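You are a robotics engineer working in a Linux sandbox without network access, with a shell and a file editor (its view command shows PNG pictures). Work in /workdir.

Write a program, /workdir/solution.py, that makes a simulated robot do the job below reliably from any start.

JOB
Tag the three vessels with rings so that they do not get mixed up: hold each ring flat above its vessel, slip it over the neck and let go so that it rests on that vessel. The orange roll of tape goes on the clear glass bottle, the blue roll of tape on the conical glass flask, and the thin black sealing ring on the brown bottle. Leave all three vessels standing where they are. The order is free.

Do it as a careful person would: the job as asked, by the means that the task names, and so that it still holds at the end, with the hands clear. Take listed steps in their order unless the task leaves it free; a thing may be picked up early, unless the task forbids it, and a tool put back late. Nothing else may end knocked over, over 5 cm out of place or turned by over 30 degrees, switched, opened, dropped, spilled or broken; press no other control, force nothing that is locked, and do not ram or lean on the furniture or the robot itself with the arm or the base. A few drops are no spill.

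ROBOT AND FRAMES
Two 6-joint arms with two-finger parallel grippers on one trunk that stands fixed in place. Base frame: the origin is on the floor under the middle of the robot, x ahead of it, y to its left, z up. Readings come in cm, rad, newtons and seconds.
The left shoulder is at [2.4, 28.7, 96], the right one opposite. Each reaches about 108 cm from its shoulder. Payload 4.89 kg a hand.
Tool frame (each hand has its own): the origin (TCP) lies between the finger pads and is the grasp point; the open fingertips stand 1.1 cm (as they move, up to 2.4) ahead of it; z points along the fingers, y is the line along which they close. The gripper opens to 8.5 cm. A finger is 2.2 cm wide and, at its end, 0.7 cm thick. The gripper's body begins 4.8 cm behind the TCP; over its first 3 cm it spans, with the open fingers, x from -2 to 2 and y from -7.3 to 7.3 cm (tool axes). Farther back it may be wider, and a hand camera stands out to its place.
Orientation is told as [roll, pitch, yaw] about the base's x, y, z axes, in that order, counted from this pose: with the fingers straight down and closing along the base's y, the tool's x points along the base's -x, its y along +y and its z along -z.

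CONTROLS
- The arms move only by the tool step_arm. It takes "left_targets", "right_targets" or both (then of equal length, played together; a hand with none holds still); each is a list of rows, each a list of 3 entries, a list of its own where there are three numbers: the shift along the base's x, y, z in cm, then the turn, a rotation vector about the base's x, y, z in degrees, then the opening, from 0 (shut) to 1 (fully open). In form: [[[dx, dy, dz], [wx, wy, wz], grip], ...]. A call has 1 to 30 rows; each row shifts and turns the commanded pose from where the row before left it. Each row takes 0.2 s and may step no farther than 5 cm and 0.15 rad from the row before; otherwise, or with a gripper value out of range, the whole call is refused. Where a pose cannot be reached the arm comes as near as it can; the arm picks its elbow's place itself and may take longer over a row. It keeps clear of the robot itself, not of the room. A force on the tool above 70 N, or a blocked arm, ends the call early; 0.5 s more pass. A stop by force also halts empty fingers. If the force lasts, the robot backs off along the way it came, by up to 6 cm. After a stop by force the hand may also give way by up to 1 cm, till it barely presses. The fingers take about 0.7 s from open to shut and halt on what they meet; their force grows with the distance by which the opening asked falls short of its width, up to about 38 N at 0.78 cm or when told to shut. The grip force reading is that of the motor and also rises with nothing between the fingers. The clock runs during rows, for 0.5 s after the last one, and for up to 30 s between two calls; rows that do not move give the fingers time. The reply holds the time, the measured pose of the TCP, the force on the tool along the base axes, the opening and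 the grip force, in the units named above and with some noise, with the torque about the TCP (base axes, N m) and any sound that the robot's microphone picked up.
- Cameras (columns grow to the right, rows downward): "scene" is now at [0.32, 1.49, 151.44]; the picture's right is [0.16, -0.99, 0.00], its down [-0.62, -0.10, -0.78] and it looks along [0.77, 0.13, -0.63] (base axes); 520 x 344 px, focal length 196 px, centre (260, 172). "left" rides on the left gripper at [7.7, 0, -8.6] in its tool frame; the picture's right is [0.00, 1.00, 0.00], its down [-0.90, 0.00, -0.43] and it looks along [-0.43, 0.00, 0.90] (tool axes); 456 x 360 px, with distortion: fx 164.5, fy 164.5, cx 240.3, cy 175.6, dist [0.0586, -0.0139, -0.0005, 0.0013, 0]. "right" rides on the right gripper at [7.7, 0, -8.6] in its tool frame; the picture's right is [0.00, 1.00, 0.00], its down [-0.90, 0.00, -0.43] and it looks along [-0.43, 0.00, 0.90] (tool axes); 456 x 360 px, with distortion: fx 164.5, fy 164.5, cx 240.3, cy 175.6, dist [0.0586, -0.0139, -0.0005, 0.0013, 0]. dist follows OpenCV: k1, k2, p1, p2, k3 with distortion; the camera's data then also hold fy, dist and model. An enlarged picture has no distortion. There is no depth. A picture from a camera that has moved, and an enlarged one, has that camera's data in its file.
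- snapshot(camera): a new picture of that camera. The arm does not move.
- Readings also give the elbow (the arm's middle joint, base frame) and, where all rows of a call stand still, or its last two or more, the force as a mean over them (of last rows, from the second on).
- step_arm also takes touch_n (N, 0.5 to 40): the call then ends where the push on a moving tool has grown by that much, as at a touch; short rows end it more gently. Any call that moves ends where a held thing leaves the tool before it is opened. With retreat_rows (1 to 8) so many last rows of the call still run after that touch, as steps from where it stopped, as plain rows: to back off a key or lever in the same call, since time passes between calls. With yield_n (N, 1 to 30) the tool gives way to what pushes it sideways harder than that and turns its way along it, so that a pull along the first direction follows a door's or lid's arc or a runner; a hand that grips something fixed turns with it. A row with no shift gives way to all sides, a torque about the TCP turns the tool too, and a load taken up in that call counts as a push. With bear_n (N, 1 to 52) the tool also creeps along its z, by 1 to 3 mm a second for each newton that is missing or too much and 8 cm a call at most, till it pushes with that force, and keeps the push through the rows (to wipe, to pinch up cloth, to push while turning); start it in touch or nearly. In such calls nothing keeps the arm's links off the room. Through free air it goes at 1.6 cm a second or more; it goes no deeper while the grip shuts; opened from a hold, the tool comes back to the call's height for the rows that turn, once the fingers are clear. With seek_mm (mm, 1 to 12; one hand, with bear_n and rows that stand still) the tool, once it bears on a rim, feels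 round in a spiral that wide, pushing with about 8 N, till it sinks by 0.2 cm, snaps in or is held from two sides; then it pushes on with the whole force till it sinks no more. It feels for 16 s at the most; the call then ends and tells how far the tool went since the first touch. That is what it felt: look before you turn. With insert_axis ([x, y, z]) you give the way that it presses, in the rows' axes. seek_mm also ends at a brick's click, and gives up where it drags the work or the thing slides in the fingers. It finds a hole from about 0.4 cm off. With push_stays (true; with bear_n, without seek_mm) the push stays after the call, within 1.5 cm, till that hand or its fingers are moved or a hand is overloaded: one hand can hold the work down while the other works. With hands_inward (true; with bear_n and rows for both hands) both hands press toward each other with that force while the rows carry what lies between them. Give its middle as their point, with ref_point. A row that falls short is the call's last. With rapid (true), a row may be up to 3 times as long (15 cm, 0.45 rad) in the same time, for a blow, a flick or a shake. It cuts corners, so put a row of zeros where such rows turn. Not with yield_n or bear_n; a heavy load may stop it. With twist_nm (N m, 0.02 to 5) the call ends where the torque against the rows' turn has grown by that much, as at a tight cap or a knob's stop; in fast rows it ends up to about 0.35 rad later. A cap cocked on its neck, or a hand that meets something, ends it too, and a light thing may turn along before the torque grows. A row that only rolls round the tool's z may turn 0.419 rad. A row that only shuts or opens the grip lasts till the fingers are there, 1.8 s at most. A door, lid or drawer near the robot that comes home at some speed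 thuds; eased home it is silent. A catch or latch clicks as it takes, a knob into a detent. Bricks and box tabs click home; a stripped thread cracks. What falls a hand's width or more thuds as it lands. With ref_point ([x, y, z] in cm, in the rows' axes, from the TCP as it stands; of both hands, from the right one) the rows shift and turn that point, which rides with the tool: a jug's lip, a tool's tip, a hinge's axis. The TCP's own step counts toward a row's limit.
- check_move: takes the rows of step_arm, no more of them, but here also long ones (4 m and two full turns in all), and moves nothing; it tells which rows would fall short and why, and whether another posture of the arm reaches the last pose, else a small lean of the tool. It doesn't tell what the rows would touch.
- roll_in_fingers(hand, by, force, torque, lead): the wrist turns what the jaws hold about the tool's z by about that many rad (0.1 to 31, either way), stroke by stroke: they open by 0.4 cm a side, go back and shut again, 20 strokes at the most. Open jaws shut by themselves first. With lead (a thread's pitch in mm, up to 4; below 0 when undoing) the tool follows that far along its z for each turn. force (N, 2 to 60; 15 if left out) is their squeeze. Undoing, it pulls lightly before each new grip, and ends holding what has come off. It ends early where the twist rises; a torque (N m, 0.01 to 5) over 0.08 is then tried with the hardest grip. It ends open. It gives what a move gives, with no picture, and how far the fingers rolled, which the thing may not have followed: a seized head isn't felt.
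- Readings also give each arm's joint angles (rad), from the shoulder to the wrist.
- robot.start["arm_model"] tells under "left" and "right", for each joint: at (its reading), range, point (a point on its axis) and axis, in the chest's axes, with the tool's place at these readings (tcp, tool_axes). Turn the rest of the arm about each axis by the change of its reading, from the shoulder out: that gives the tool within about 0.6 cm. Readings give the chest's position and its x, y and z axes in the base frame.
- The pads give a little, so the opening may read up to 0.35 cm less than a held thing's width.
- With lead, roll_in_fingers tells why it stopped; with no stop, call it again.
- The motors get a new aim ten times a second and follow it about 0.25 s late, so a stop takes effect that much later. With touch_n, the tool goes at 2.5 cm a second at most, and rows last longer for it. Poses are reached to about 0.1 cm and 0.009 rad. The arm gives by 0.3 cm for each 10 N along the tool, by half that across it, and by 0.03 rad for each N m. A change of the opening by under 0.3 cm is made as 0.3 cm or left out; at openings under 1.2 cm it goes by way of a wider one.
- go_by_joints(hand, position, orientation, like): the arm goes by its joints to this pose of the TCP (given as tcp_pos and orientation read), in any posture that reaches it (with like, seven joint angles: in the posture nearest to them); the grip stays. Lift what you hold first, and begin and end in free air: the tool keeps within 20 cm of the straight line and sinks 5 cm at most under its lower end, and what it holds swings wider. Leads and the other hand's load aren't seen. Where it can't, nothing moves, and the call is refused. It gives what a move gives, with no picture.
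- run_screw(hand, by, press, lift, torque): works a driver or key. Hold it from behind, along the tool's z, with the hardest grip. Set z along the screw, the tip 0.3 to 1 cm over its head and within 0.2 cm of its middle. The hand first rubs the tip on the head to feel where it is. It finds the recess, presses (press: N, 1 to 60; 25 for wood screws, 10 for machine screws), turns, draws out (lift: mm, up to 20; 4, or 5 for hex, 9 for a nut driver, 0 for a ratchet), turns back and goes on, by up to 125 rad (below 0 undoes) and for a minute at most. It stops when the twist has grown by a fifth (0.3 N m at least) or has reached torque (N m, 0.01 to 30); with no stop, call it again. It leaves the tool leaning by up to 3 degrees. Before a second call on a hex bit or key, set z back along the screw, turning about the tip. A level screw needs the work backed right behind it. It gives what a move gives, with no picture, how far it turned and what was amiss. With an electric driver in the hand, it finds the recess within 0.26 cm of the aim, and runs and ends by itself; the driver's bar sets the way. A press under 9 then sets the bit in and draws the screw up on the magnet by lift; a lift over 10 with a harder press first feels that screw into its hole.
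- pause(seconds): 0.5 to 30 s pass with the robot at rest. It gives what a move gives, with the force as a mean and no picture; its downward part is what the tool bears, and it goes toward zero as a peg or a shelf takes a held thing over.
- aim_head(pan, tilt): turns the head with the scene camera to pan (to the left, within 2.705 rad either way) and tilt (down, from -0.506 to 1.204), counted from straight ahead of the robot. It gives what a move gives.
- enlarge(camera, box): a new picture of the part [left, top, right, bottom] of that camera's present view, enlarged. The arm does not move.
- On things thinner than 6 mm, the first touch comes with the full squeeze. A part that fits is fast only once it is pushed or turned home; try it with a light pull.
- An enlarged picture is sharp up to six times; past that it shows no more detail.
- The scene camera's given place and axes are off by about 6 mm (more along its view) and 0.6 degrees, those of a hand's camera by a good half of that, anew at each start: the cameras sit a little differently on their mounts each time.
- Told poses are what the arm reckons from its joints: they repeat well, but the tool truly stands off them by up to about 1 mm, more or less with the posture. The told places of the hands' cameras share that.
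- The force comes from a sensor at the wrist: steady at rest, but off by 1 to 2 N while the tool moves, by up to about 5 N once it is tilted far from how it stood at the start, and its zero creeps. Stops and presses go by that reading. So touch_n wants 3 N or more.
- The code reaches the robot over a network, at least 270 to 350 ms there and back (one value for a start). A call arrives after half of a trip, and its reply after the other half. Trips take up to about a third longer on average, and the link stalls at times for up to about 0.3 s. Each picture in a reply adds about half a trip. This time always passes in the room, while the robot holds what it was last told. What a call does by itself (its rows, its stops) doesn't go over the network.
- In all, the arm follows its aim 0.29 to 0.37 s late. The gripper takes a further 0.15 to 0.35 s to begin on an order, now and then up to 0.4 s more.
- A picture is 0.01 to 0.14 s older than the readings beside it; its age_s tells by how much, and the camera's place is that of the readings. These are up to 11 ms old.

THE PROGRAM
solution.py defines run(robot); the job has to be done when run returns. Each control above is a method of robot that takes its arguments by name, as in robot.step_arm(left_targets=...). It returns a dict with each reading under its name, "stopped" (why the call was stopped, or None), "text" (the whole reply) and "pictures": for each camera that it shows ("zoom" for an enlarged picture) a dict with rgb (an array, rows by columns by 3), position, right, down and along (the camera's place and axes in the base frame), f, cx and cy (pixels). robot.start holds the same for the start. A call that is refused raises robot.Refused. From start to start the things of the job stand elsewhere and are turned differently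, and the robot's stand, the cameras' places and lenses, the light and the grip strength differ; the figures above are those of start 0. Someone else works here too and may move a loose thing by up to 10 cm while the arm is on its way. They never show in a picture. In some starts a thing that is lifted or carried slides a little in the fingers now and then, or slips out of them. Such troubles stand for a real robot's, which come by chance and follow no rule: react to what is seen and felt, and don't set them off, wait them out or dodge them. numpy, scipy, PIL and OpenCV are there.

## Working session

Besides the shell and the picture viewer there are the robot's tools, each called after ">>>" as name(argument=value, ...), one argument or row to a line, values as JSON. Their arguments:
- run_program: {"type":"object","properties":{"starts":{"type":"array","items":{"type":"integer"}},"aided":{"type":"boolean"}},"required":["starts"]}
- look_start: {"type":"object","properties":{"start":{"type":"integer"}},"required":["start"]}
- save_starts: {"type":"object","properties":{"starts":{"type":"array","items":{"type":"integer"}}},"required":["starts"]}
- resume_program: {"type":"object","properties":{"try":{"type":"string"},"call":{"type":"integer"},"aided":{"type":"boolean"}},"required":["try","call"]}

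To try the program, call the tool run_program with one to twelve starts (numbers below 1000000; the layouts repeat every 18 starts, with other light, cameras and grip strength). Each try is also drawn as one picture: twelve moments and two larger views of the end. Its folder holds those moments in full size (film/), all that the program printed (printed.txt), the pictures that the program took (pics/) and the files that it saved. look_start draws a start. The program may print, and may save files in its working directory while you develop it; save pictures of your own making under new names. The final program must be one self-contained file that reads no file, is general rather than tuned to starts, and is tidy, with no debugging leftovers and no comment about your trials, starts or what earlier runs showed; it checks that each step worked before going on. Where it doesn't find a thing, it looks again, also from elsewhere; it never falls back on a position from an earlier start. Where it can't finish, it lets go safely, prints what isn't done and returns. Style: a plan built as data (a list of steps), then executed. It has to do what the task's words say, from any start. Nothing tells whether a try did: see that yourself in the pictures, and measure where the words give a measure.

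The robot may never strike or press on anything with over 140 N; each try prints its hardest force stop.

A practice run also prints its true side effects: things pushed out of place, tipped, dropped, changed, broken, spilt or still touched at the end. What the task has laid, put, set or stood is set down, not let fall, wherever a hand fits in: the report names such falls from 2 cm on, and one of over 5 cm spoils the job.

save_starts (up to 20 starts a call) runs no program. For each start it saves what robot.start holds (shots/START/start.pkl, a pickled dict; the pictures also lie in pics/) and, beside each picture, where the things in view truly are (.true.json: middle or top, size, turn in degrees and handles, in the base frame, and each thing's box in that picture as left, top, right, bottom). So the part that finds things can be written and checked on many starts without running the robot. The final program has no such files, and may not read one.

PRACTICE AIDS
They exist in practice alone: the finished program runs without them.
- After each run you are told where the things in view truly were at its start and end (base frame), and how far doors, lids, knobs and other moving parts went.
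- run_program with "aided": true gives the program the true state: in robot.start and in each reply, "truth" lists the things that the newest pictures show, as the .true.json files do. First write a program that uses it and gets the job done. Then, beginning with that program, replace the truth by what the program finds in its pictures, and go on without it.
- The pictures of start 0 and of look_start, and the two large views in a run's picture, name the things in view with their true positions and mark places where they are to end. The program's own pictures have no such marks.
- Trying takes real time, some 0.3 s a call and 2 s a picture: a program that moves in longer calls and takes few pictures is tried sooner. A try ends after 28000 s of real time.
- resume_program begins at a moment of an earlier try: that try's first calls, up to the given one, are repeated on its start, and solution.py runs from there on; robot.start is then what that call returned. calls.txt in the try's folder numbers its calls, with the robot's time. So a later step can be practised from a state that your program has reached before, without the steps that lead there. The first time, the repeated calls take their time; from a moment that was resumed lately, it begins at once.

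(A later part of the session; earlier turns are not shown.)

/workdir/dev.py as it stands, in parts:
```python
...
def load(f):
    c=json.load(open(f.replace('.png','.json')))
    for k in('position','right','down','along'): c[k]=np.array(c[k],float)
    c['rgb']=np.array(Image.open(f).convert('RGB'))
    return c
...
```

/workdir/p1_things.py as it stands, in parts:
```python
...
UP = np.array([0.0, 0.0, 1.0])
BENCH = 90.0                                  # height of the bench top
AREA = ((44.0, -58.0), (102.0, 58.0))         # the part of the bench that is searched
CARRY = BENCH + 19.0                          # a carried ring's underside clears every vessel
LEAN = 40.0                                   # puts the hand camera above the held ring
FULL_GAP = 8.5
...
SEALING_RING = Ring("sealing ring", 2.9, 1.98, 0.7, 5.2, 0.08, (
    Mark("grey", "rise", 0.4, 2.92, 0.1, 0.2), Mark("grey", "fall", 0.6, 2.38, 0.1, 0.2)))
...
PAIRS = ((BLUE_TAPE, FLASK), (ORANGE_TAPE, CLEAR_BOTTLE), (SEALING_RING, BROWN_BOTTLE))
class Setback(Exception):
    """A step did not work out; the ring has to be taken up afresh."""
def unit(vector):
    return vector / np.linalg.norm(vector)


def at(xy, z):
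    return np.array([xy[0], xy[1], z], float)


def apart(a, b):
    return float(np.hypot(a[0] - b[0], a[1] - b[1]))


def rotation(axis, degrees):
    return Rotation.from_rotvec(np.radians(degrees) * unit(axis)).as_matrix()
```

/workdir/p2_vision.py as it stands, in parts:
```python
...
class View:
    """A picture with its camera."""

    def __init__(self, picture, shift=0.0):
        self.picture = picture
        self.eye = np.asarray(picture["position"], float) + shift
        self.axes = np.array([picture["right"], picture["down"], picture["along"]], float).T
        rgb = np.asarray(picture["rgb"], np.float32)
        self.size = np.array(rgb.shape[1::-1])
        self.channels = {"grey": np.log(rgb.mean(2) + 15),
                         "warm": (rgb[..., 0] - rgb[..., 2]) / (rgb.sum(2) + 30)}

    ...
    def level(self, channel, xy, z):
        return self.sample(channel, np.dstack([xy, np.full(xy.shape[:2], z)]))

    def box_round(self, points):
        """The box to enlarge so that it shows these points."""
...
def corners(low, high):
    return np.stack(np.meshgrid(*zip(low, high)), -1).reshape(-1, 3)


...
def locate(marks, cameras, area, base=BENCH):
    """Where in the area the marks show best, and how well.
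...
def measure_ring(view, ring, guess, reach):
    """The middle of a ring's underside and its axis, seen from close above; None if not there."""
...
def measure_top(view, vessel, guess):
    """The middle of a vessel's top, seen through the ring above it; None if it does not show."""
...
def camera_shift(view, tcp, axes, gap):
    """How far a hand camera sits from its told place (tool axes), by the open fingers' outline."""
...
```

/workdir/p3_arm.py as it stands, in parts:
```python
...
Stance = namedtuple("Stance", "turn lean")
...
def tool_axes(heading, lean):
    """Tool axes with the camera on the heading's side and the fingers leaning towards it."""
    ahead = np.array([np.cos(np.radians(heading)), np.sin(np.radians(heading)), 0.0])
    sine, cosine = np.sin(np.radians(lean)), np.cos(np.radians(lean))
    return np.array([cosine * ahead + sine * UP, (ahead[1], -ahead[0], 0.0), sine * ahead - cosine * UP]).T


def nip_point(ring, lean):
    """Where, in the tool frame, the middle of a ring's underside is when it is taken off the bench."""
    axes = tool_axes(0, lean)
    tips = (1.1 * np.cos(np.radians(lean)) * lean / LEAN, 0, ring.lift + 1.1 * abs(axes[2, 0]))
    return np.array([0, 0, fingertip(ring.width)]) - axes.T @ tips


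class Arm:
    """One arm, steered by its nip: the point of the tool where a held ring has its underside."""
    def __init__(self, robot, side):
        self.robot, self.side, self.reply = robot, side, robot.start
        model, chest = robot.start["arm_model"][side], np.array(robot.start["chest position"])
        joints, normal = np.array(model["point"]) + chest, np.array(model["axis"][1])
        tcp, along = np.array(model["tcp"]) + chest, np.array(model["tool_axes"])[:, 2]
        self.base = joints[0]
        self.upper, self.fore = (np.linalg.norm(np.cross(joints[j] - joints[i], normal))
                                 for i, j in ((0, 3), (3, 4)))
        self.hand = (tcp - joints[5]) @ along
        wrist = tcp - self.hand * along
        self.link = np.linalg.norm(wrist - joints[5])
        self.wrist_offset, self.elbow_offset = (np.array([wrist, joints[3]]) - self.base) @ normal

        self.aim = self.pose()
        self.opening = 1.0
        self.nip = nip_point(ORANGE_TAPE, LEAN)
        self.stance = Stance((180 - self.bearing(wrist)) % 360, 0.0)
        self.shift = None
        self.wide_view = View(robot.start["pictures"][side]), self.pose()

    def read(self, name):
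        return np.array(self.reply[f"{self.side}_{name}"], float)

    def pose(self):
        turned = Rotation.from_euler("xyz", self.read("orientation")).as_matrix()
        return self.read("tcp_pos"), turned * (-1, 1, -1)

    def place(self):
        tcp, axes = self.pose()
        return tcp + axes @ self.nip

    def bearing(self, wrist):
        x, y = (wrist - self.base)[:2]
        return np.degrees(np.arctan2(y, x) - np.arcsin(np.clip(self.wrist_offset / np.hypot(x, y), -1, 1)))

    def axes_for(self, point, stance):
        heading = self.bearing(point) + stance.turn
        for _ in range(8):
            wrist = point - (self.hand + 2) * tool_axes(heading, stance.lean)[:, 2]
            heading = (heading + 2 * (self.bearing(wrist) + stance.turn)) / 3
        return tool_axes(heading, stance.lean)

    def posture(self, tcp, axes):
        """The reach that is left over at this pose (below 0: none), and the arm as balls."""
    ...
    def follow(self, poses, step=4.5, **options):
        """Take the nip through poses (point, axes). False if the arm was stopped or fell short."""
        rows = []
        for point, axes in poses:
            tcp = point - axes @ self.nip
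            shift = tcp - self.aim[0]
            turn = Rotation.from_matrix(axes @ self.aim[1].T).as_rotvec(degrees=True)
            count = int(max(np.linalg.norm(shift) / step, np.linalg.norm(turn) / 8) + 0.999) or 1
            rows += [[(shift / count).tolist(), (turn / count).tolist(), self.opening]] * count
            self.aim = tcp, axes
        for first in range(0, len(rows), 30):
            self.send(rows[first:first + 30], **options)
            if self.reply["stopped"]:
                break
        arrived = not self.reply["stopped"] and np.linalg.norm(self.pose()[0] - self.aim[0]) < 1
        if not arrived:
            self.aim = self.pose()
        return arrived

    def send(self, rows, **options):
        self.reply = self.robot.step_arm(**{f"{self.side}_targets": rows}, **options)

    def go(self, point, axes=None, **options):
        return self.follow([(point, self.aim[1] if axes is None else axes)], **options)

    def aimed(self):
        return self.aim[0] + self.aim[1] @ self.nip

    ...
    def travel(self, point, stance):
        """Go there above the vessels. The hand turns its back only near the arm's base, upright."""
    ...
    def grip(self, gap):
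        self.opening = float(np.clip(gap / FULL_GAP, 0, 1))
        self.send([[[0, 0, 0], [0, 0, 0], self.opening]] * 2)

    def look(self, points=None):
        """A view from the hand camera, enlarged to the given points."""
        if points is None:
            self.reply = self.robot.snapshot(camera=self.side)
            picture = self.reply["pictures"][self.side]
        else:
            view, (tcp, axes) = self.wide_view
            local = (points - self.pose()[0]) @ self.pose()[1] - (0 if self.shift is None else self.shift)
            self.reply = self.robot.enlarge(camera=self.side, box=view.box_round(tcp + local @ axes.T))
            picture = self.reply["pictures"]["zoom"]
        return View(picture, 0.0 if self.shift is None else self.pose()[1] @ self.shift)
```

```bash
cd /workdir; cat > p4_job.py <<'EOF'
# ---------------------------------------------------------------- choosing the way

ROOMY = 3.0                                   # more clearance than this counts for nothing
TIGHT = 1.2                                   # with less, the ring is first moved to a freer spot
TURNS = (np.arange(15.0, 126.0, 10.0), np.arange(235.0, 346.0, 10.0))
Way = namedtuple("Way", "room arm start end")


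def clearance(arm, point, axes, nip, cylinders, back):
    """The least room between the arm and the cylinders (x, y, radius, top) with the nip there."""
    tcp = point - axes @ nip
    spare, balls = arm.posture(tcp, axes)
    if min(spare, arm.posture(tcp + (CARRY - point[2]) * UP, axes)[0]) < 1.5:
        return -np.inf
    beside = np.linalg.norm(balls[:, None, :2] - cylinders[:, :2], axis=-1) - cylinders[:, 2]
    above = balls[:, 2:3] - cylinders[:, 3]
    gaps = np.where((beside > 0) & (above > 0), np.hypot(beside, above), np.maximum(beside, above))
    body = balls[12:]
    return min((gaps - balls[:, 3:]).min(), (back - balls[:, 0] - balls[:, 3]).min() + ROOMY,
               (body[:, 2] - body[:, 3]).min() - BENCH)


# ---------------------------------------------------------------- the job

class Job:
    def __init__(self, robot):
        self.robot = robot
        self.arms = [Arm(robot, side) for side in ("left", "right")]
        self.places = {}                      # where each thing was last seen
        self.tagged = set()                   # the rings that were last seen on their vessels
        self.arm = self.way = None
        self.held = None                      # the ring in the hand, and its axis in the tool frame
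        self.ring_axis = None
        self.top = None

    # ---- looking over the bench

    def watch(self, arm, x=45.0, y=43.0, z=140.0, lean=46.0):
        side = np.sign(arm.base[1])
        point = np.array([x, side * y, z])
        heading = np.degrees(np.arctan2(-point[1], np.mean(AREA, 0)[0] - x))
        wrist = point - (arm.hand + 2) * tool_axes(heading, lean)[:, 2]
        if apart(arm.aimed(), point) > 1:
            arm.travel(point, Stance((heading - arm.bearing(wrist)) % 360, lean))

    def survey(self, *_):
        for arm in self.arms:
            self.watch(arm)
        (near, right), (far, left) = AREA
        halves = [corners((near + 8, a, BENCH), (far - 10, b, CARRY - 2)) for a, b in ((right + 12, 3), (-3, left - 12))]
        self.robot.aim_head(pan=0.0, tilt=0.7)
        wide = View(self.robot.snapshot(camera="scene")["pictures"]["scene"])
        cameras = [([View(self.robot.enlarge(camera="scene", box=wide.box_round(half))["pictures"]["zoom"])
                     for half in halves], 1.8)]
        cameras += [([arm.look(half) for half in halves], 1.0) for arm in self.arms]
        self.cameras = cameras
        for ring, vessel in PAIRS:
            loose = locate(ring.marks, cameras, AREA)
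            seated = locate(ring.marks, cameras, AREA, BENCH + vessel.seat)
            own = locate(vessel.marks, cameras, AREA)
            note(ring.name, loose, seated, own)
            if seated[1] > loose[1]:
                self.tagged.add(ring)
                self.places[ring] = self.places[vessel] = seated[0]
            else:
                self.tagged.discard(ring)
                self.places[ring], self.places[vessel] = loose[0], own[0]

    def obstacles(self, *exempt):
        cylinders = []
        for ring, vessel in PAIRS:
            if vessel not in exempt:
                cylinders += [(*self.places[vessel], r, BENCH + top) for r, top in vessel.outline]
            if ring not in exempt:
                base = BENCH + vessel.seat * (ring in self.tagged)
                cylinders.append((*self.places[ring], ring.radius, base + ring.height))
        return np.array(cylinders)

    def best_stance(self, arm, ring, point, stances, exempt, twists=(0,)):
        """Of these stances, the one with most room at the point: (room, stance)."""
        cylinders = self.obstacles(*exempt)
        back = max(place[0] for place in self.places.values()) + 8
        rated = []
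        for stance in stances:
            axes, nip = arm.axes_for(point, stance), nip_point(ring, stance.lean)
            room = min(clearance(arm, point, rotation(UP, twist) @ axes, nip, cylinders, back) for twist in twists)
            awkward = abs(min(stance.turn, 360 - stance.turn) - 40) / 300 + apart(point, arm.base) / 300
            rated.append((min(room, ROOMY) - awkward, stance))
        return max(rated)

    def choose(self, ring, vessel):
        ways = []
        for arm in self.arms:
            for turns in TURNS:
                stances = [Stance(turn, LEAN) for turn in turns]
                start = self.best_stance(arm, ring, at(self.places[ring], BENCH), stances, [ring])
                end = self.best_stance(arm, ring, at(self.places[vessel], BENCH + vessel.seat), stances,
                                       [ring, vessel], (-10, 10))
                ways.append(Way(min(start[0], end[0]) + (start[0] + end[0]) / 100, arm, start[1], end[1]))
        self.way = max(ways, key=lambda way: way.room)
        self.arm = self.way.arm
        note("way", self.way.room, self.arm.side, self.way.start, self.way.end)

    # ---- taking a ring

    def find_near(self, thing, guess, reach, height):
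        """Look for a thing near its place with the working hand's camera."""
        half = reach + 5
        view = self.arm.look(corners(at(guess - half, BENCH), at(guess + half, BENCH + height)))
        place, score = locate(thing.marks, [([view], 0.3)], (guess - reach, guess + reach))
        note("near", thing.name, place, score, place - guess)
        if score < 0.35:
            raise Setback(f"the {thing.name} is no longer where it was")
        return place

    def pick(self, ring, _):
        arm, stance, place = self.arm, self.way.start, self.places[ring]
        arm.nip = nip_point(ring, stance.lean)
        arm.opening = 1.0
        if not arm.travel(at(place, CARRY), stance):
            raise Setback("the arm did not get above the ring")
        for height in (6.0, ring.height + 0.6):
            place = self.find_near(ring, place, 2.5, ring.height)
            if not arm.go(at(place, BENCH + height), touch_n=6):
                raise Setback("the hand met something on its way down")
            if arm.shift is None:
                tcp, axes = arm.pose()
                view = arm.look(tcp + corners((-1.5, -5.5, -2), (1.5, 5.5, 2)) @ axes.T)
                arm.shift, score = camera_shift(view, tcp, axes, FULL_GAP)
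                note("shift", arm.shift, score)
        place = self.find_near(ring, place, 1.5, ring.height)
        arm.go(at(place, BENCH + 0.5), step=1, touch_n=4)
        arm.go(at(place, BENCH), step=0.2, touch_n=4)
        self.find_near(ring, place, 1.0, ring.height)
        self.places[ring] = place
        arm.grip(0)
        self.held = ring
        self.check_grip()
        self.gauge_ring()
        if not arm.go(at(place, CARRY), step=2):
            raise Setback("the ring was not lifted")

    def check_grip(self):
        if abs(self.arm.read("finger_gap") - self.held.width) > 0.9:
            raise Setback(f"the {self.held.name} is not in the fingers")

    def gauge_ring(self):
        """See how the ring sits in the fingers and make its underside the nip. Returns the view."""
        arm, ring = self.arm, self.held
        self.check_grip()
        middle = arm.place() + ring.height * UP
        view = arm.look(corners(middle - (2.9, 2.9, 0), middle + (2.9, 2.9, 0)))
        seen = measure_ring(view, ring, arm.place(), 1.2)
        if seen is None:
            raise Setback(f"the {ring.name} sits askew in the fingers")
        tcp, axes = arm.pose()
        arm.nip, self.ring_axis = (seen[0] - tcp) @ axes, seen[1] @ axes
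        note("gauge", arm.nip, seen[1][:2] * 57.3)
        return view

    def levelled(self, axes):
        """The nearest tool axes at which the held ring is level."""
        return Rotation.align_vectors(UP, axes @ self.ring_axis)[0].as_matrix() @ axes

    # ---- putting it on

    def carry(self, ring, vessel):
        arm, place = self.arm, self.places[vessel]
        ahead = unit(at(arm.axes_for(at(place, CARRY), self.way.end)[:, 2], 0))
        if not arm.travel(at(place, CARRY) - 10 * ahead, self.way.end):
            raise Setback("the ring was not brought to its vessel")
        self.gauge_ring()
        self.top = self.places[vessel] = self.find_near(vessel, place, 2.5, vessel.height)
        arm.travel(at(self.top, CARRY), self.way.end)

    def centre_over(self, vessel, axes, heights):
        for height in heights:
            self.arm.go(at(self.top, BENCH + vessel.height + height), self.levelled(axes), step=1)
            top = measure_top(self.gauge_ring(), vessel, self.top)
            note("top", top, None if top is None else top - self.top)
            if top is None:
                raise Setback(f"the top of the {vessel.name} does not show through the ring")
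            self.top = top

    def bear_and_twist(self, force, degrees, drift=np.zeros(3)):
        arm = self.arm
        arm.send([[(drift / 4).tolist(), [0, 0, degrees / 4], arm.opening]] * 4, bear_n=float(np.clip(force, 1, 12)),
                 insert_axis=[0, 0, -1], ref_point=(arm.pose()[1] @ arm.nip).tolist())
        arm.aim = arm.pose()

    def thread(self, ring, vessel):
        arm, rim = self.arm, BENCH + vessel.height
        square = arm.aim[1]
        for attempt in range(8):
            sense = (-1) ** attempt
            axes = rotation(UP, -7 * sense) @ square
            self.centre_over(vessel, axes, (2.0, 0.8) if attempt == 0 else (0.8,))
            axes = self.levelled(axes)
            if ring is SEALING_RING:
                arm.go(at(self.top, rim - 1.2), axes, step=0.3, touch_n=3)
            else:
                self.robot.pause(seconds=0.5)
                bias = self.robot.pause(seconds=0.5)[f"{arm.side}_force"][2]
                low = unit(at(axes[:, 1], 0)) * (-1) ** (attempt // 2)
                tilt = rotation(np.cross(UP, low), DIP)
                arm.follow([(at(self.top, rim + z) + 0.1 * low, tilt @ axes) for z in (0.5, -0.6)], step=0.15, touch_n=3)
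                first = arm.place()[2]
                note("touch", first - rim, bias)
                arm.go(arm.aimed() - 0.18 * low)
                for _ in range(3):
                    self.bear_and_twist(bias + 2.5, 5 * sense, -0.03 * low)
                    note("twist", arm.place()[2] - rim)
                    if arm.place()[2] < min(first, rim) - 0.22:
                        break
                arm.go(arm.aimed(), self.levelled(arm.aim[1]))
                arm.go(at(arm.aimed(), rim - 1.2), step=0.15, touch_n=6)
            note("attempt", attempt, arm.place()[2] - rim)
            if arm.place()[2] < rim - 0.9:
                return
            self.top = arm.place()[:2]
            arm.go(at(self.top, rim + 0.8), step=0.5)
        raise Setback(f"the {ring.name} does not go over the {vessel.name}'s lip")

    def lower(self, ring, vessel):
        arm, seat = self.arm, BENCH + vessel.seat
        for attempt in range(6):
            arm.go(at(arm.aimed(), seat - 1), step=0.25, touch_n=4)
            note("lowered", arm.place()[2] - seat)
            if arm.place()[2] < seat + 0.6:
                return
            self.bear_and_twist(5, 4 * (-1) ** attempt)
        raise Setback(f"the {ring.name} sticks on the {vessel.name}")

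    def let_go(self, *_):
        arm = self.arm
        arm.grip(FULL_GAP)
        self.held = None
        arm.go(at(arm.aimed(), CARRY + 1), step=1.5)

    def confirm(self, ring, vessel):
        self.survey()
        if ring not in self.tagged:
            raise Setback(f"the {ring.name} is not on the {vessel.name}")


DIP = 5


def note(*words):
    pass


def run(robot):
    job = Job(robot)
    job.survey()
    for ring, vessel in PAIRS:
        try:
            for action in (Job.choose, Job.pick, Job.carry, Job.thread, Job.lower, Job.let_go, Job.confirm):
                action(job, ring, vessel)
        except Setback as setback:
            print("setback:", setback)
            return
EOF
cat > hook.py <<'EOF'


# ======== dev layer
import pickle, traceback
_log = open("log.txt", "w"); _state = {"truth": {}, "t": 0, "n": 0, "pics": []}
_short = {'polyimide tape': 'org', 'blue cleanroom tape': 'blu', 'vacuum centring ring': 'seal', 'di water bottle': 'clr', 'conical flask': 'fla', 'anisole bottle': 'brn'}
def _f(w):
    if isinstance(w, np.ndarray): return "[" + " ".join("%.2f" % v for v in w.ravel()) + "]"
    if isinstance(w, (float, np.floating)): return "%.2f" % w
    if isinstance(w, (tuple, list)): return "(" + " ".join(_f(v) for v in w) + ")"
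    return str(w)
def note(*words):
    _log.write("%6.1f N " % _state["t"] + " ".join(_f(w) for w in words) + "\n"); _log.flush()
class _Spy:
    def __init__(s, robot): s.r = robot; s.start = robot.start; s.Refused = robot.Refused; s.seen(robot.start, "start", {})
    def seen(s, r, name, k):
        _state["t"] = r.get("time", _state["t"]); _state["n"] += 1; ch = []
        for t in r.get("truth", []):
            n = _short.get(t["name"])
            if n:
                v = (*t["centre"], t.get("yaw"), t.get("tilt"))
                if _state["truth"].get(n) != v: ch.append("%s %s" % (n, " ".join("%g" % x for x in v if x is not None)))
                _state["truth"][n] = v
        h = [h for h in ("left", "right") if h + "_targets" in k]
        line = name
        for a in h: line += " %s%d %s %s F%s g%.2f" % (a[0], len(k[a + "_targets"]), r[a + "_tcp_pos"], r[a + "_orientation"], r[a + "_force"], r[a + "_finger_gap"])
        snd = [l for l in r.get("text", "").split("\n") if "sound" in l or "short" in l]
        _log.write("%6.1f C%d %s %s %s %s\n" % (_state["t"], _state["n"] - 1, line, "| " + "; ".join(ch) if ch else "", "STOP " + r["stopped"][:150] if r.get("stopped") else "", snd or "")); _log.flush()
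        for p in r.get("pictures", {}).values():
            if name != "start": _state["pics"].append((_state["t"], k.get("camera"), p, dict(_state["truth"]), {q: r[q] for q in r if "tcp" in q or "orient" in q or "gap" in q}))
    def __getattr__(s, name):
        def call(**k):
            r = getattr(s.r, name)(**k); s.seen(r, name, k); return r
        return call
_run = run
def run(robot):
    try: _run(_Spy(robot))
    finally: pickle.dump(_state["pics"], open("pics.pkl", "wb"))
EOF
cat > mk.sh <<'EOF'
cat p1_things.py p2_vision.py p3_arm.py p4_job.py > core.py
cat core.py hook.py > solution.py
EOF
sh mk.sh; python3 -c "import core"; df -h /workdir | tail -1
```

```text
/dev/vda        252G  2.0G   80G   3% /
```

>>> run_program(
  starts=[19],
  aided=true,
)

```text
start 19: the program crashed; ended at 14 s after 7 calls; force stops 0; side effects: none; picture: runs/015_start19/film.png
truly, at the start (base frame, cm): polyimide tape middle [58.1, -4.3, 90.9], turned -164.0 degrees; di water bottle middle [76.5, -31.6, 98.4], turned -18.0 degrees; blue cleanroom tape middle [59.4, 27.2, 90.9], turned 132.0 degrees; conical flask middle [82.0, -4.5, 97.2], turned -155.0 degrees; vacuum centring ring middle [78.5, -17.8, 90.3], turned -163.0 degrees; anisole bottle middle [76.7, 15.6, 97.2], turned -63.0 degrees
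truly, at the end (base frame, cm): polyimide tape middle [58.1, -4.3, 90.9], turned -164.0 degrees; di water bottle middle [76.5, -31.6, 98.4], turned -18.0 degrees; blue cleanroom tape middle [59.4, 27.2, 90.9], turned 132.0 degrees; conical flask middle [82.0, -4.5, 97.2], turned -155.0 degrees; vacuum centring ring middle [78.5, -17.8, 90.3], turned -163.0 degrees; anisole bottle middle [76.7, 15.6, 97.2], turned -63.0 degrees
Traceback (most recent call last):
  File "solution.py", line 754, in run
    try: _run(_Spy(robot))
         ~~~~^^^^^^^^^^^^^
  File "solution.py", line 710, in run
    job.survey()
    ~~~~~~~~~~^^
  File "solution.py", line 510, in survey
    cameras += [([arm.look(half) for half in halves], 1.0) for arm in self.arms]
                  ~~~~~~~~^^^^^^
  File "solution.py", line 450, in look
    local = (points - self.pose()[0]) @ self.pose()[1] - (0 if self.shift is None else self.shift)
                      ~~~~~~~~~^^
  File "solution.py", line 347, in pose
    turned = Rotation.from_euler("xyz", self.read("orientation")).as_matrix()
                                        ~~~~~~~~~^^^^^^^^^^^^^^^
  File "solution.py", line 344, in read
    return np.array(self.reply[f"{self.side}_{name}"], float)
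                    ~~~~~~~~~~^^^^^^^^^^^^^^^^^^^^^^^
KeyError: 'left_orientation'
```

```bash
cd /workdir; python3 - <<'EOF'
import pickle
d=pickle.load(open('data/s19.pkl','rb'))
for t,c,_,r in d[5:8]: print(t,{k:v for k,v in c.items() if k!='rgb'},r)
EOF
cat runs/015_start19/log.txt
```

```text
left_full {'position': array([ 44.21,  43.73, 153.56]), 'right': array([-0.8187, -0.5743,  0.0047]), 'down': array([-0.557 ,  0.792 , -0.2501]), 'along': array([ 0.1399, -0.2073, -0.9682]), 'f': 164.5, 'cx': 240.3, 'cy': 175.6, 'fy': 164.5, 'dist': array([ 0.0586, -0.0139, -0.0005,  0.0013,  0.    ]), 'model': 'radial', 'age_s': 0.027} {'stopped': None, 'taken': ''}
left_t0 {'position': array([ 44.21,  43.73, 153.56]), 'right': array([-0.8187, -0.5743,  0.0047]), 'down': array([-0.557 ,  0.792 , -0.2501]), 'along': array([ 0.1399, -0.2073, -0.9682]), 'f': 385.4, 'cx': 140.2, 'cy': 396.7, 'age_s': 0.021} {'stopped': None, '2.34 times; it has an f, cx and cy of its own': ''}
left_t1 {'position': array([ 44.21,  43.73, 153.56]), 'right': array([-0.8187, -0.5743,  0.0047]), 'down': array([-0.557 ,  0.792 , -0.2501]), 'along': array([ 0.1399, -0.2073, -0.9682]), 'f': 358.9, 'cx': 286.7, 'cy': 312.7, 'age_s': 0.039} {'stopped': None, '2.18 times; it has an f, cx and cy of its own': ''}
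   0.0 C0 start | org 58.1 -4.3 90.9 -164 0; clr 76.5 -31.6 98.4 -18 0; blu 59.4 27.2 90.9 132 0; fla 82 -4.5 97.2 -155 0; seal 78.5 -17.8 90.3 -163 0; brn 76.7 15.6 97.2 -63 0  
   5.2 C1 step_arm l22 [44.66, 43.43, 142.25] [-0.007, 0.801, 2.14] F[-0.8, -1.1, 0.2] g8.52   
  10.5 C2 step_arm r22 [44.7, -43.5, 142.33] [-0.002, 0.803, -2.143] F[-0.7, -0.3, -0.2] g8.52   
  11.9 C3 aim_head   
  11.9 C4 snapshot   
  11.9 C5 enlarge   
  11.9 C6 enlarge   
  11.9 C7 enlarge   
```

```bash
cd /workdir; python3 - <<'EOF'
s=open('p3_arm.py').read()
s=s.replace('''        self.robot, self.side, self.reply = robot, side, robot.start
''','''        self.robot, self.side = robot, side
        self.take(robot.start)
''')
s=s.replace('''        self.wide_view = View(robot.start["pictures"][side]), self.pose()

    def read(self, name):
        return np.array(self.reply[f"{self.side}_{name}"], float)

    def pose(self):
        turned = Rotation.from_euler("xyz", self.read("orientation")).as_matrix()
        return self.read("tcp_pos"), turned * (-1, 1, -1)

    def place(self):
        tcp, axes = self.pose()
        return tcp + axes @ self.nip
''','''        self.camera = View(robot.start["pictures"][side])
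        self.camera.eye, self.camera.axes = (self.camera.eye - self.tcp) @ self.axes, self.axes.T @ self.camera.axes

    def take(self, reply):
        """Keep the readings of a reply."""
        self.stopped = reply["stopped"]
        self.tcp = np.array(reply[f"{self.side}_tcp_pos"], float)
        self.axes = Rotation.from_euler("xyz", reply[f"{self.side}_orientation"]).as_matrix() * (-1, 1, -1)
        self.gap = reply[f"{self.side}_finger_gap"]
        self.upward_force = reply[f"{self.side}_force"][2]

    def place(self):
        return self.tcp + self.axes @ self.nip
''')
s=s.replace('self.aim = self.pose()','self.aim = self.tcp, self.axes')
s=s.replace('''if self.reply["stopped"]:''','if self.stopped:').replace('''not self.reply["stopped"] and np.linalg.norm(self.pose()[0] - self.aim[0]) < 1''','not self.stopped and np.linalg.norm(self.tcp - self.aim[0]) < 1')
s=s.replace('''self.reply = self.robot.step_arm(**{f"{self.side}_targets": rows}, **options)''','''self.take(self.robot.step_arm(**{f"{self.side}_targets": rows}, **options))''')
i=s.index('    def look(')
s=s[:i]+'''    def look(self, points):
        """A view from the hand camera, enlarged to these points. It also brings the pose up to date."""
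        shift = np.zeros(3) if self.shift is None else self.shift
        box = self.camera.box_round((points - self.tcp) @ self.axes - shift)
        view = View(self.robot.enlarge(camera=self.side, box=box)["pictures"]["zoom"])
        self.axes = Rotation.from_matrix(view.axes @ self.camera.axes.T).as_matrix()
        self.tcp = view.eye - self.axes @ self.camera.eye
        view.eye = view.eye + self.axes @ shift
        return view


'''
open('p3_arm.py','w').write(s)
s=open('p2_vision.py').read()
s=s.replace('def __init__(self, picture, shift=0.0):','def __init__(self, picture):').replace('np.asarray(picture["position"], float) + shift','np.array(picture["position"], float)')
open('p2_vision.py','w').write(s)
s=open('p4_job.py').read()
s=s.replace('''                tcp, axes = arm.pose()
                view = arm.look(tcp + corners((-1.5, -5.5, -2), (1.5, 5.5, 2)) @ axes.T)
                arm.shift, score = camera_shift(view, tcp, axes, FULL_GAP)''','''                view = arm.look(arm.tcp + corners((-1.5, -5.5, -1), (1.5, 5.5, 2)) @ arm.axes.T)
                arm.shift, score = camera_shift(view, arm.tcp, arm.axes, FULL_GAP)''')
s=s.replace('self.arm.read("finger_gap")','self.arm.gap').replace('''        tcp, axes = arm.pose()
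        arm.nip, self.ring_axis = (seen[0] - tcp) @ axes, seen[1] @ axes''','''        arm.nip, self.ring_axis = (seen[0] - arm.tcp) @ arm.axes, seen[1] @ arm.axes''')
s=s.replace('(arm.pose()[1] @ arm.nip)','(arm.axes @ arm.nip)').replace('arm.aim = arm.pose()','arm.aim = arm.tcp, arm.axes')
s=s.replace('''                self.robot.pause(seconds=0.5)
                bias = self.robot.pause(seconds=0.5)[f"{arm.side}_force"][2]''','''                arm.take(self.robot.pause(seconds=0.5))
                bias = arm.upward_force''')
open('p4_job.py','w').write(s)
EOF
sh mk.sh; grep -n "pose()" core.py; python3 -c "import core"
```

```text
(no output)
```

>>> run_program(
  starts=[19],
  aided=true,
)

```text
start 19: the program ran to its end; ended at 263 s after 147 calls; force stops 0; side effects: none; picture: runs/016_start19/film.png
truly, at the start (base frame, cm): polyimide tape middle [58.1, -4.3, 90.9], turned -164.0 degrees; di water bottle middle [76.5, -31.6, 98.4], turned -18.0 degrees; blue cleanroom tape middle [59.4, 27.2, 90.9], turned 132.0 degrees; conical flask middle [82.0, -4.5, 97.2], turned -155.0 degrees; vacuum centring ring middle [78.5, -17.8, 90.3], turned -163.0 degrees; anisole bottle middle [76.7, 15.6, 97.2], turned -63.0 degrees
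truly, at the end (base frame, cm): polyimide tape middle [76.4, -31.4, 104.2], turned 170.0 degrees; di water bottle middle [76.5, -31.6, 98.4], turned -18.0 degrees; blue cleanroom tape middle [81.9, -4.5, 100.9], turned 114.0 degrees; conical flask middle [81.9, -4.5, 97.2], turned -158.0 degrees; vacuum centring ring middle [76.7, 15.6, 102.0], turned -157.0 degrees; anisole bottle middle [76.7, 15.6, 97.2], turned -63.0 degrees
truly, parts that move: bonder logbook cover turns from 0 (shut) to 175 (open) degrees: -0 at the start, -0 to -0 on the way, -0 at the end; wire bonder bond lever turns from 0 (shut) to 50 (open) degrees: -0 at the start, -0 to -0 on the way, -0 at the end; wire bonder clamp turns from 0 (shut) to 60 (open) degrees: 0 at the start, 0 to 0 on the way, 0 at the end; microscope objective turret turns from 0 (shut) to 240 (open) degrees: 0 at the start, 0 to 0 on the way, 0 at the end
```

```bash
cd /workdir; cut -c1-210 $(ls -d runs/*_start19 | tail -1)/log.txt | grep -v "enlarge *$"
```

```text
   0.0 C0 start | org 58.1 -4.3 90.9 -164 0; clr 76.5 -31.6 98.4 -18 0; blu 59.4 27.2 90.9 132 0; fla 82 -4.5 97.2 -155 0; seal 78.5 -17.8 90.3 -163 0; brn 76.7 15.6 97.2 -63 0  
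   5.2 C1 step_arm l22 [44.66, 43.43, 142.25] [-0.007, 0.801, 2.14] F[-0.8, -1.1, 0.2] g8.52   
  10.5 C2 step_arm r22 [44.7, -43.5, 142.33] [-0.002, 0.803, -2.143] F[-0.7, -0.3, -0.2] g8.52   
  11.9 C3 aim_head   
  11.9 C4 snapshot   
  11.9 N blue tape ([59.43 27.01] 0.67) ([51.42 22.46] 0.22) ([82.43 -4.42] 0.75)
  11.9 N orange tape ([58.12 -4.13] 0.82) ([54.71 6.09] 0.18) ([77.41 -31.64] 0.53)
  11.9 N sealing ring ([78.86 -17.85] 0.84) ([76.16 -31.75] 0.23) ([76.85 15.61] 0.62)
  11.9 N way 2.75 right (45.00 40.00) (45.00 40.00)
  28.0 C11 step_arm r23 [59.31, 26.64, 111.29] [0.0, 0.7, -1.735] F[-2.3, -0.4, 1.0] g8.52   
  28.0 N near blue tape [59.68 27.71] 0.95 [0.25 0.70]
  34.5 C13 step_arm r3 [59.57, 27.32, 98.29] [0.0, 0.7, -1.735] F[-1.8, -0.4, 0.4] g8.52   
  34.5 N shift [-0.32 -0.20 0.12] 0.66
  34.5 N near blue tape [59.48 27.51] 0.95 [-0.20 -0.20]
  37.9 C16 step_arm r1 [59.38, 27.11, 94.79] [0.0, 0.7, -1.735] F[-1.6, -0.1, 0.3] g8.52   
  37.9 N near blue tape [59.38 27.41] 0.94 [-0.10 -0.10]
  40.0 C18 step_arm r3 [59.34, 27.1, 92.78] [0.0, 0.7, -1.735] F[-1.4, -0.3, 0.1] g8.52   
  41.5 C19 step_arm r3 [59.34, 27.12, 92.3] [0.0, 0.7, -1.735] F[-1.7, -0.8, -0.1] g8.52   
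  41.5 N near blue tape [59.48 27.51] 0.93 [0.10 0.10]
  44.5 C21 step_arm r2 [59.34, 27.11, 92.32] [0.002, 0.7, -1.733] F[-1.9, -0.8, 0.0] g6.72 | blu 59.3 27.2 91 132 0  
  44.5 N gauge [-1.49 -0.02 1.75] [2.06 8.66]
  47.9 C23 step_arm r10 [59.4, 27.37, 111.17] [0.002, 0.7, -1.733] F[-2.0, 0.0, -1.1] g6.72 | blu 59.4 27.5 109.8 132 0  
  51.5 C24 step_arm r13 [76.56, -12.6, 111.15] [0.0, 0.698, -2.295] F[-1.0, 0.7, -0.1] g6.72 | blu 76.6 -12.5 109.8 100 0  
  51.5 N gauge [-1.32 0.00 2.02] [0.60 -0.22]
  51.5 N near conical flask [82.08 -4.62] 0.47 [-0.35 -0.20]
  54.1 C27 step_arm r3 [81.91, -4.83, 111.26] [-0.002, 0.7, -2.203] F[-1.2, -0.2, -0.7] g6.72 | blu 82 -4.7 109.9 106 0  
  55.6 C28 step_arm r3 [81.87, -4.89, 108.75] [0.01, 0.7, -2.315] F[-0.4, 0.3, 0.0] g6.72 | blu 81.9 -4.8 107.4 99 0  
  55.6 N gauge [-1.31 0.00 2.01] [0.11 0.34]
  55.6 N top [82.10 -4.29] [0.03 0.32]
  57.5 C30 step_arm r2 [81.84, -4.55, 107.6] [0.01, 0.7, -2.315] F[-1.0, 0.2, -0.6] g6.72 | blu 82 -4.4 106.2 99 0  
  57.5 N gauge [-1.30 0.01 2.00] [0.04 0.38]
  57.5 N top [82.08 -4.25] [-0.02 0.04]
  59.4 C32 pause | blu 82 -4.5 106.2 99 0  
  61.9 C33 step_arm r11 [82.05, -4.75, 106.98] [-0.11, 0.7, -2.395] F[-1.4, -0.3, 0.9] g6.72 | blu 82 -4.6 105.6 98 5 STOP stopped in row 8 (right hand): the force on the tool changed by as much as was asked; t
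  61.9 N touch 0.12 -0.20
  63.0 C34 step_arm r1 [81.93, -4.65, 106.98] [-0.108, 0.7, -2.393] F[-0.2, -0.4, 0.5] g6.72 | blu 81.9 -4.5 105.6 98 5  
  64.6 C35 step_arm r4 [81.92, -4.61, 106.97] [-0.101, 0.702, -2.304] F[-1.0, -0.4, 2.9] g6.72 | blu 81.9 -4.4 105.6 103 4  
  64.6 N twist 0.11
  66.4 C36 step_arm r4 [81.94, -4.61, 106.98] [-0.105, 0.696, -2.215] F[-2.5, -0.4, 3.0] g6.72 | blu 81.9 -4.4 105.6 109 5; fla 82 -4.5 97.3 -155 0  
  66.4 N twist 0.12
  68.1 C37 step_arm r4 [81.93, -4.58, 106.97] [-0.11, 0.698, -2.131] F[-2.1, -1.5, 2.9] g6.72 | blu 81.9 -4.4 105.6 114 5  
  68.1 N twist 0.11
  69.2 C38 step_arm r1 [81.78, -4.39, 106.9] [0.005, 0.701, -2.056] F[-1.8, -0.5, -0.7] g6.72 | blu 81.8 -4.3 105.6 114 0; fla 82 -4.5 97.2 -155 0  
  70.9 C39 step_arm r9 [81.73, -4.4, 106.81] [0.005, 0.701, -2.056] F[-1.5, 0.2, 0.7] g6.72 | blu 81.8 -4.3 105.4 114 0 STOP stopped in row 5 (right hand): the force on the tool changed by as much as was asked;
  70.9 N attempt 0 -0.06
  72.2 C40 step_arm r2 [81.77, -4.39, 107.73] [0.005, 0.701, -2.056] F[-1.4, -0.2, -1.0] g6.72 | blu 81.8 -4.3 106.3 114 0  
  73.3 C41 step_arm r1 [81.74, -4.38, 107.7] [0.004, 0.702, -2.074] F[-1.2, -0.4, -0.8] g6.72 | blu 81.8 -4.2 106.3 113 0  
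  73.3 C42 enlarge | blu 81.8 -4.3 106.3 113 0  
  73.3 N gauge [-1.28 0.00 1.98] [0.13 -0.19]
  73.3 N top [82.07 -4.25] [0.19 -0.11]
  75.2 C43 pause | blu 81.8 -4.3 106.3 112 0  
  78.1 C44 step_arm r13 [82.21, -4.65, 106.87] [-0.103, 0.694, -2.152] F[-1.8, -0.2, 0.8] g6.72 | blu 82.2 -4.5 105.5 112 5 STOP stopped in row 10 (right hand): the force on the tool changed by as much as was a
  78.1 N touch 0.04 -0.90
  79.3 C45 step_arm r1 [82.01, -4.57, 106.92] [-0.101, 0.693, -2.152] F[-0.6, -1.2, 1.1] g6.72 | blu 82 -4.4 105.6 112 5; fla 81.9 -4.4 97.3 -155 1  
  81.0 C46 step_arm r4 [82.0, -4.57, 106.93] [-0.103, 0.696, -2.235] F[-1.4, -0.5, -0.2] g6.72 | blu 82 -4.4 105.6 107 5; fla 81.9 -4.5 97.3 -155 0  
  81.0 N twist 0.10
  82.7 C47 step_arm r4 [81.86, -4.54, 106.93] [-0.104, 0.7, -2.323] F[-0.9, -0.9, 0.4] g6.72 | blu 81.9 -4.4 105.6 102 5; fla 81.7 -4.5 97.3 -159 0  
  82.7 N twist 0.10
  84.4 C48 step_arm r4 [81.82, -4.6, 106.9] [-0.103, 0.7, -2.409] F[-1.1, -0.1, -0.4] g6.72 | blu 81.8 -4.4 105.5 97 5; fla 81.7 -4.5 97.3 -160 0  
  84.4 N twist 0.07
  85.6 C49 step_arm r1 [81.7, -4.39, 106.9] [0.007, 0.695, -2.337] F[-1.4, 0.0, -0.9] g6.72 | blu 81.8 -4.3 105.5 98 1; fla 81.7 -4.5 97.2 -160 0  
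  87.3 C50 step_arm r9 [81.7, -4.41, 106.79] [0.006, 0.693, -2.337] F[-1.1, -0.1, 0.2] g6.72 | blu 81.8 -4.3 105.4 98 1 STOP stopped in row 4 (right hand): the force on the tool changed by as much as was asked;
  87.3 N attempt 1 -0.05
  88.6 C51 step_arm r2 [81.73, -4.38, 107.62] [0.007, 0.693, -2.337] F[-1.5, 0.4, -0.9] g6.72 | blu 81.8 -4.3 106.2 98 1  
  89.7 C52 step_arm r1 [81.62, -4.4, 107.6] [0.014, 0.7, -2.323] F[-1.4, 0.0, -1.1] g6.72 | blu 81.7 -4.3 106.2 98 1  
  89.7 N gauge [-1.27 0.01 1.95] [-0.24 0.68]
  89.7 N top [81.78 -4.24] [-0.12 -0.01]
  91.6 C54 pause   
  94.6 C55 step_arm r12 [81.33, -4.25, 106.75] [0.113, 0.7, -2.253] F[-1.0, 0.1, 0.4] g6.72 | blu 81.5 -4.2 105.4 98 5 STOP stopped in row 11 (right hand): the force on the tool changed by as much as was asked;
  94.6 N touch -0.06 -1.00
  95.7 C56 step_arm r1 [81.45, -4.35, 106.73] [0.113, 0.7, -2.253] F[-0.8, 0.1, -0.5] g6.72 | blu 81.6 -4.3 105.4 98 5  
  97.3 C57 step_arm r4 [81.48, -4.41, 106.75] [0.118, 0.7, -2.164] F[-2.3, 0.6, 3.5] g6.72 | blu 81.6 -4.3 105.4 103 5; fla 81.7 -4.5 97.3 -160 0  
  97.3 N twist -0.05
  99.1 C58 step_arm r4 [81.52, -4.49, 106.69] [0.117, 0.7, -2.082] F[-1.1, 0.1, -0.9] g6.72 | blu 81.7 -4.4 105.3 108 5; fla 81.7 -4.5 97.3 -159 0  
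  99.1 N twist -0.11
 100.8 C59 step_arm r4 [81.65, -4.47, 106.44] [0.117, 0.7, -1.995] F[-2.5, -0.2, 1.4] g6.72 | blu 81.8 -4.4 105.1 113 5; fla 81.8 -4.5 97.3 -159 0  
 100.8 N twist -0.36
 101.9 C60 step_arm r1 [81.78, -4.62, 106.41] [-0.005, 0.707, -2.065] F[-1.7, 0.2, -0.4] g6.72 | blu 81.8 -4.5 105.1 114 0  
 104.0 C61 step_arm r6 [81.8, -4.64, 105.56] [-0.005, 0.707, -2.065] F[-2.1, -0.7, 0.0] g6.72 | blu 81.8 -4.5 104.2 114 1; fla 81.8 -4.5 97.3 -158 0  
 104.0 N attempt 2 -1.25
 108.1 C62 step_arm r20 [81.83, -4.65, 102.2] [-0.004, 0.707, -2.065] F[-1.4, 0.0, 0.1] g6.72 | blu 81.9 -4.5 100.9 114 0; fla 81.9 -4.5 97.2 -158 0 STOP stopped in row 16 (right hand): the force on the tool ch
 108.1 N lowered 0.59
 110.0 C63 step_arm r2 [81.83, -4.65, 102.2] [-0.004, 0.707, -2.065] F[-1.6, -0.1, -0.4] g8.52   
 112.3 C64 step_arm r7 [81.79, -4.66, 112.29] [-0.005, 0.707, -2.065] F[-1.4, 0.2, -0.4] g8.52   
 117.0 C65 step_arm r18 [44.66, -43.35, 142.16] [0.0, 0.799, -2.154] F[-0.4, 0.3, -0.3] g8.52   
 118.3 C66 aim_head   
 118.3 C67 snapshot   
 118.3 N blue tape ([57.35 -6.13] 0.29) ([82.07 -4.75] 0.63) ([82.14 -4.47] 0.71)
 118.3 N orange tape ([57.99 -4.27] 0.82) ([79.30 -3.99] 0.24) ([77.24 -31.75] 0.56)
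 118.3 N sealing ring ([78.64 -17.92] 0.84) ([80.42 -5.89] 0.25) ([76.72 15.35] 0.63)
 118.3 N way 2.80 right (45.00 40.00) (45.00 40.00)
 132.3 C74 step_arm r15 [57.76, -4.56, 111.24] [0.0, 0.697, -2.136] F[-1.6, -0.2, 0.8] g8.52   
 132.3 N near orange tape [58.24 -4.02] 0.93 [0.25 0.25]
 138.9 C76 step_arm r3 [58.07, -4.33, 98.29] [0.0, 0.697, -2.136] F[-1.3, -0.1, 0.0] g8.52   
 138.9 N near orange tape [58.19 -4.07] 0.93 [-0.05 -0.05]
 141.6 C78 step_arm r1 [58.03, -4.34, 94.79] [0.0, 0.697, -2.138] F[-1.4, 0.1, 0.5] g8.52   
 141.6 N near orange tape [58.24 -4.02] 0.94 [0.05 0.05]
 143.8 C80 step_arm r3 [58.01, -4.35, 92.74] [0.0, 0.697, -2.138] F[-1.3, -0.4, 0.1] g8.52   
 145.3 C81 step_arm r3 [58.03, -4.32, 92.29] [0.0, 0.698, -2.136] F[-1.2, -0.4, 0.1] g8.52   
 145.3 N near orange tape [58.19 -4.07] 0.94 [-0.05 -0.05]
 148.2 C83 step_arm r2 [58.03, -4.33, 92.3] [0.0, 0.696, -2.138] F[-1.2, -0.4, 0.3] g6.76 | org 58 -4.2 91 -164 0  
 148.2 N gauge [-1.29 -0.00 2.09] [-1.67 -2.68]
 151.7 C85 step_arm r10 [58.05, -4.4, 111.37] [0.0, 0.696, -2.138] F[-1.8, -0.7, -0.8] g6.76 | org 58.1 -4.3 110 -164 0  
 154.7 C86 step_arm r10 [68.47, -37.41, 111.38] [-0.002, 0.695, -2.693] F[-0.7, 0.6, -0.7] g6.76 | org 68.5 -37.4 110 164 0  
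 154.7 C87 enlarge | org 68.5 -37.3 110 164 0  
 154.7 N gauge [-1.33 0.01 1.98] [0.11 -0.74]
 154.7 N near clear bottle [77.49 -30.90] 0.56 [0.25 0.85]
 157.6 C89 step_arm r4 [77.26, -31.05, 111.35] [0.007, 0.696, -2.564] F[-0.5, 0.3, -0.7] g6.76 | org 77.3 -31 110 171 0  
 158.8 C90 step_arm r1 [77.26, -31.06, 111.11] [0.014, 0.691, -2.677] F[0.1, 0.4, -0.7] g6.76 | org 77.3 -31 109.7 165 1  
 158.8 C91 enlarge | org 77.3 -31 109.8 165 1  
 158.8 N gauge [-1.33 0.01 1.98] [0.05 -0.00]
 158.8 N top [76.74 -31.49] [-0.74 -0.60]
 160.6 C92 step_arm r2 [76.5, -31.63, 109.92] [0.014, 0.691, -2.676] F[0.3, 0.5, -0.4] g6.76 | org 76.6 -31.6 108.6 165 1  
 160.6 N gauge [-1.34 0.01 1.99] [-0.08 -0.11]
 160.6 N top [76.65 -31.44] [-0.09 0.06]
 162.5 C94 pause | org 76.6 -31.6 108.5 165 1  
 165.4 C95 step_arm r11 [76.55, -31.87, 109.06] [-0.096, 0.683, -2.745] F[-1.0, 0.5, 0.7] g6.76 | org 76.6 -31.8 107.7 165 4 STOP stopped in row 10 (right hand): the force on the tool changed by as much as was 
 165.4 N touch -0.12 -0.70
 166.5 C96 step_arm r1 [76.45, -31.66, 109.04] [-0.096, 0.683, -2.745] F[-0.3, -0.6, -0.6] g6.76 | org 76.5 -31.5 107.7 165 4  
 168.2 C97 step_arm r4 [76.49, -31.65, 108.79] [-0.091, 0.681, -2.653] F[-0.8, -0.4, -0.5] g6.76 | org 76.5 -31.5 107.4 170 4  
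 168.2 N twist -0.39
 169.3 C98 step_arm r1 [76.38, -31.5, 108.74] [0.011, 0.689, -2.59] F[0.4, -0.2, -0.5] g6.76 | org 76.4 -31.5 107.4 170 1  
 171.6 C99 step_arm r6 [76.37, -31.56, 107.95] [0.011, 0.689, -2.59] F[0.1, -0.3, -0.6] g6.76 | org 76.4 -31.5 106.6 170 1  
 171.6 N attempt 0 -1.24
 174.9 C100 step_arm r14 [76.43, -31.55, 105.56] [0.011, 0.689, -2.59] F[-0.2, 0.2, 0.4] g6.76 | org 76.5 -31.5 104.2 170 1 STOP stopped in row 13 (right hand): the force on the tool changed by as much as was a
 174.9 N lowered -0.03
 176.6 C101 step_arm r2 [76.39, -31.45, 105.54] [0.011, 0.689, -2.59] F[-0.5, 0.0, -0.3] g8.52 | org 76.4 -31.4 104.2 170 4  
 178.5 C102 step_arm r5 [76.39, -31.46, 112.39] [0.011, 0.689, -2.59] F[-0.4, 0.3, -1.0] g8.52   
 182.1 C103 step_arm r13 [44.68, -43.25, 142.33] [0.007, 0.8, -2.147] F[-1.6, -0.1, -0.5] g8.52   
 183.4 C104 aim_head   
 183.4 C105 snapshot   
 183.4 N blue tape ([88.45 -13.85] 0.21) ([82.08 -4.75] 0.63) ([82.06 -4.55] 0.71)
 183.4 N orange tape ([76.67 14.68] 0.19) ([76.37 -31.49] 0.78) ([77.26 -31.79] 0.42)
 183.4 N sealing ring ([78.64 -17.92] 0.84) ([77.03 -31.98] 0.28) ([76.84 15.39] 0.62)
 183.4 N way 2.63 right (335.00 40.00) (325.00 40.00)
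 199.6 C112 step_arm r30 [53.03, -36.34, 123.11] [0.001, -0.004, 0.644] F[-0.8, 0.1, 0.2] g8.52   
 205.9 C113 step_arm r27 [78.04, -17.77, 111.38] [0.011, 0.693, 2.946] F[1.5, 0.3, -0.3] g8.52   
 205.9 N near sealing ring [78.74 -17.67] 0.91 [0.10 0.25]
 212.4 C115 step_arm r3 [78.22, -17.57, 98.41] [0.007, 0.694, 2.944] F[1.5, 0.6, 0.0] g8.52   
 212.4 N near sealing ring [78.69 -17.72] 0.91 [-0.05 -0.05]
 215.6 C117 step_arm r2 [78.15, -17.59, 93.68] [0.007, 0.694, 2.944] F[1.7, 0.4, -0.2] g8.52   
 215.6 N near sealing ring [78.74 -17.67] 0.90 [0.05 0.05]
 217.2 C119 step_arm r1 [78.15, -17.61, 92.83] [0.007, 0.694, 2.944] F[1.3, 0.6, -0.2] g8.52   
 218.8 C120 step_arm r3 [78.16, -17.6, 92.36] [0.007, 0.694, 2.944] F[1.3, 0.0, -0.4] g8.52   
 218.8 N near sealing ring [78.69 -17.72] 0.89 [-0.05 -0.05]
 221.8 C122 step_arm r2 [78.16, -17.6, 92.37] [0.009, 0.694, 2.944] F[1.2, 0.1, -0.3] g5.88 | seal 78.5 -17.7 90.4 -163 0  
 221.8 N gauge [-1.08 0.01 2.19] [0.00 0.00]
 225.3 C124 step_arm r10 [78.07, -17.62, 111.36] [0.009, 0.694, 2.944] F[1.4, 0.5, -0.9] g5.88 | seal 78.5 -17.7 109.4 -163 0  
 228.2 C125 step_arm r10 [66.17, 14.98, 111.35] [-0.003, 0.693, -3.047] F[1.0, -0.1, -0.4] g5.88 | seal 66.6 15 109.3 -146 1  
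 228.2 N gauge [-1.08 0.01 2.20] [0.00 0.00]
 228.2 N near brown bottle [76.64 15.64] 0.55 [-0.20 0.25]
 230.7 C128 step_arm r3 [75.96, 15.53, 111.44] [0.002, 0.696, -3.11] F[0.7, 0.3, -0.3] g5.88 | seal 76.4 15.5 109.4 -150 0  
 232.2 C129 step_arm r3 [75.98, 15.65, 108.87] [0.0, 0.688, 3.056] F[1.4, 0.5, -0.5] g5.88 | seal 76.4 15.6 106.9 -157 1  
 232.2 C130 enlarge | seal 76.4 15.6 106.8 -157 1  
 232.2 N gauge [-1.08 0.01 2.20] [0.00 0.00]
 232.2 N top [76.87 15.69] [0.23 0.05]
 234.0 C131 step_arm r2 [76.27, 15.66, 107.67] [0.0, 0.679, 3.056] F[1.0, 0.0, -0.4] g5.88 | seal 76.7 15.6 105.6 -157 1  
 234.0 N gauge [-1.09 0.01 2.20] [0.00 0.00]
 234.0 N top [76.91 15.70] [0.04 0.02]
 236.8 C133 step_arm r7 [76.28, 15.66, 105.74] [0.001, 0.67, 3.058] F[0.6, 0.1, -0.3] g5.88 | seal 76.6 15.6 103.7 -157 1  
 236.8 N attempt 0 -1.16
 239.6 C134 step_arm r11 [76.35, 15.62, 104.03] [0.0, 0.675, 3.056] F[1.6, 0.3, 0.8] g5.88 | seal 76.7 15.6 102 -157 1 STOP stopped in row 10 (right hand): the force on the tool changed by as much as was asked;
 239.6 N lowered -0.06
 241.3 C135 step_arm r2 [76.35, 15.62, 104.03] [0.0, 0.675, 3.056] F[1.3, 0.3, 0.2] g8.52   
 243.4 C136 step_arm r6 [76.3, 15.71, 112.35] [0.0, 0.675, 3.056] F[1.3, 0.3, 0.0] g8.52   
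 250.4 C137 step_arm r30 [53.29, -36.47, 123.22] [0.003, -0.002, 0.913] F[-0.7, -0.7, -0.2] g8.52   
 257.3 C138 step_arm r30 [45.82, -42.56, 140.02] [0.007, 0.698, -2.021] F[-1.3, 0.1, 0.1] g8.52   
 258.6 C139 step_arm r2 [44.56, -43.69, 142.32] [0.004, 0.805, -2.15] F[-1.3, -0.6, -0.8] g8.52   
 259.9 C140 aim_head   
 259.9 C141 snapshot   
 259.9 N blue tape ([88.45 -13.85] 0.21) ([82.07 -4.76] 0.63) ([82.06 -4.55] 0.71)
 259.9 N orange tape ([76.94 14.57] 0.20) ([76.38 -31.49] 0.78) ([77.21 -31.87] 0.42)
 259.9 N sealing ring ([77.06 15.77] 0.40) ([76.89 15.63] 0.50) ([76.82 15.21] 0.58)
```

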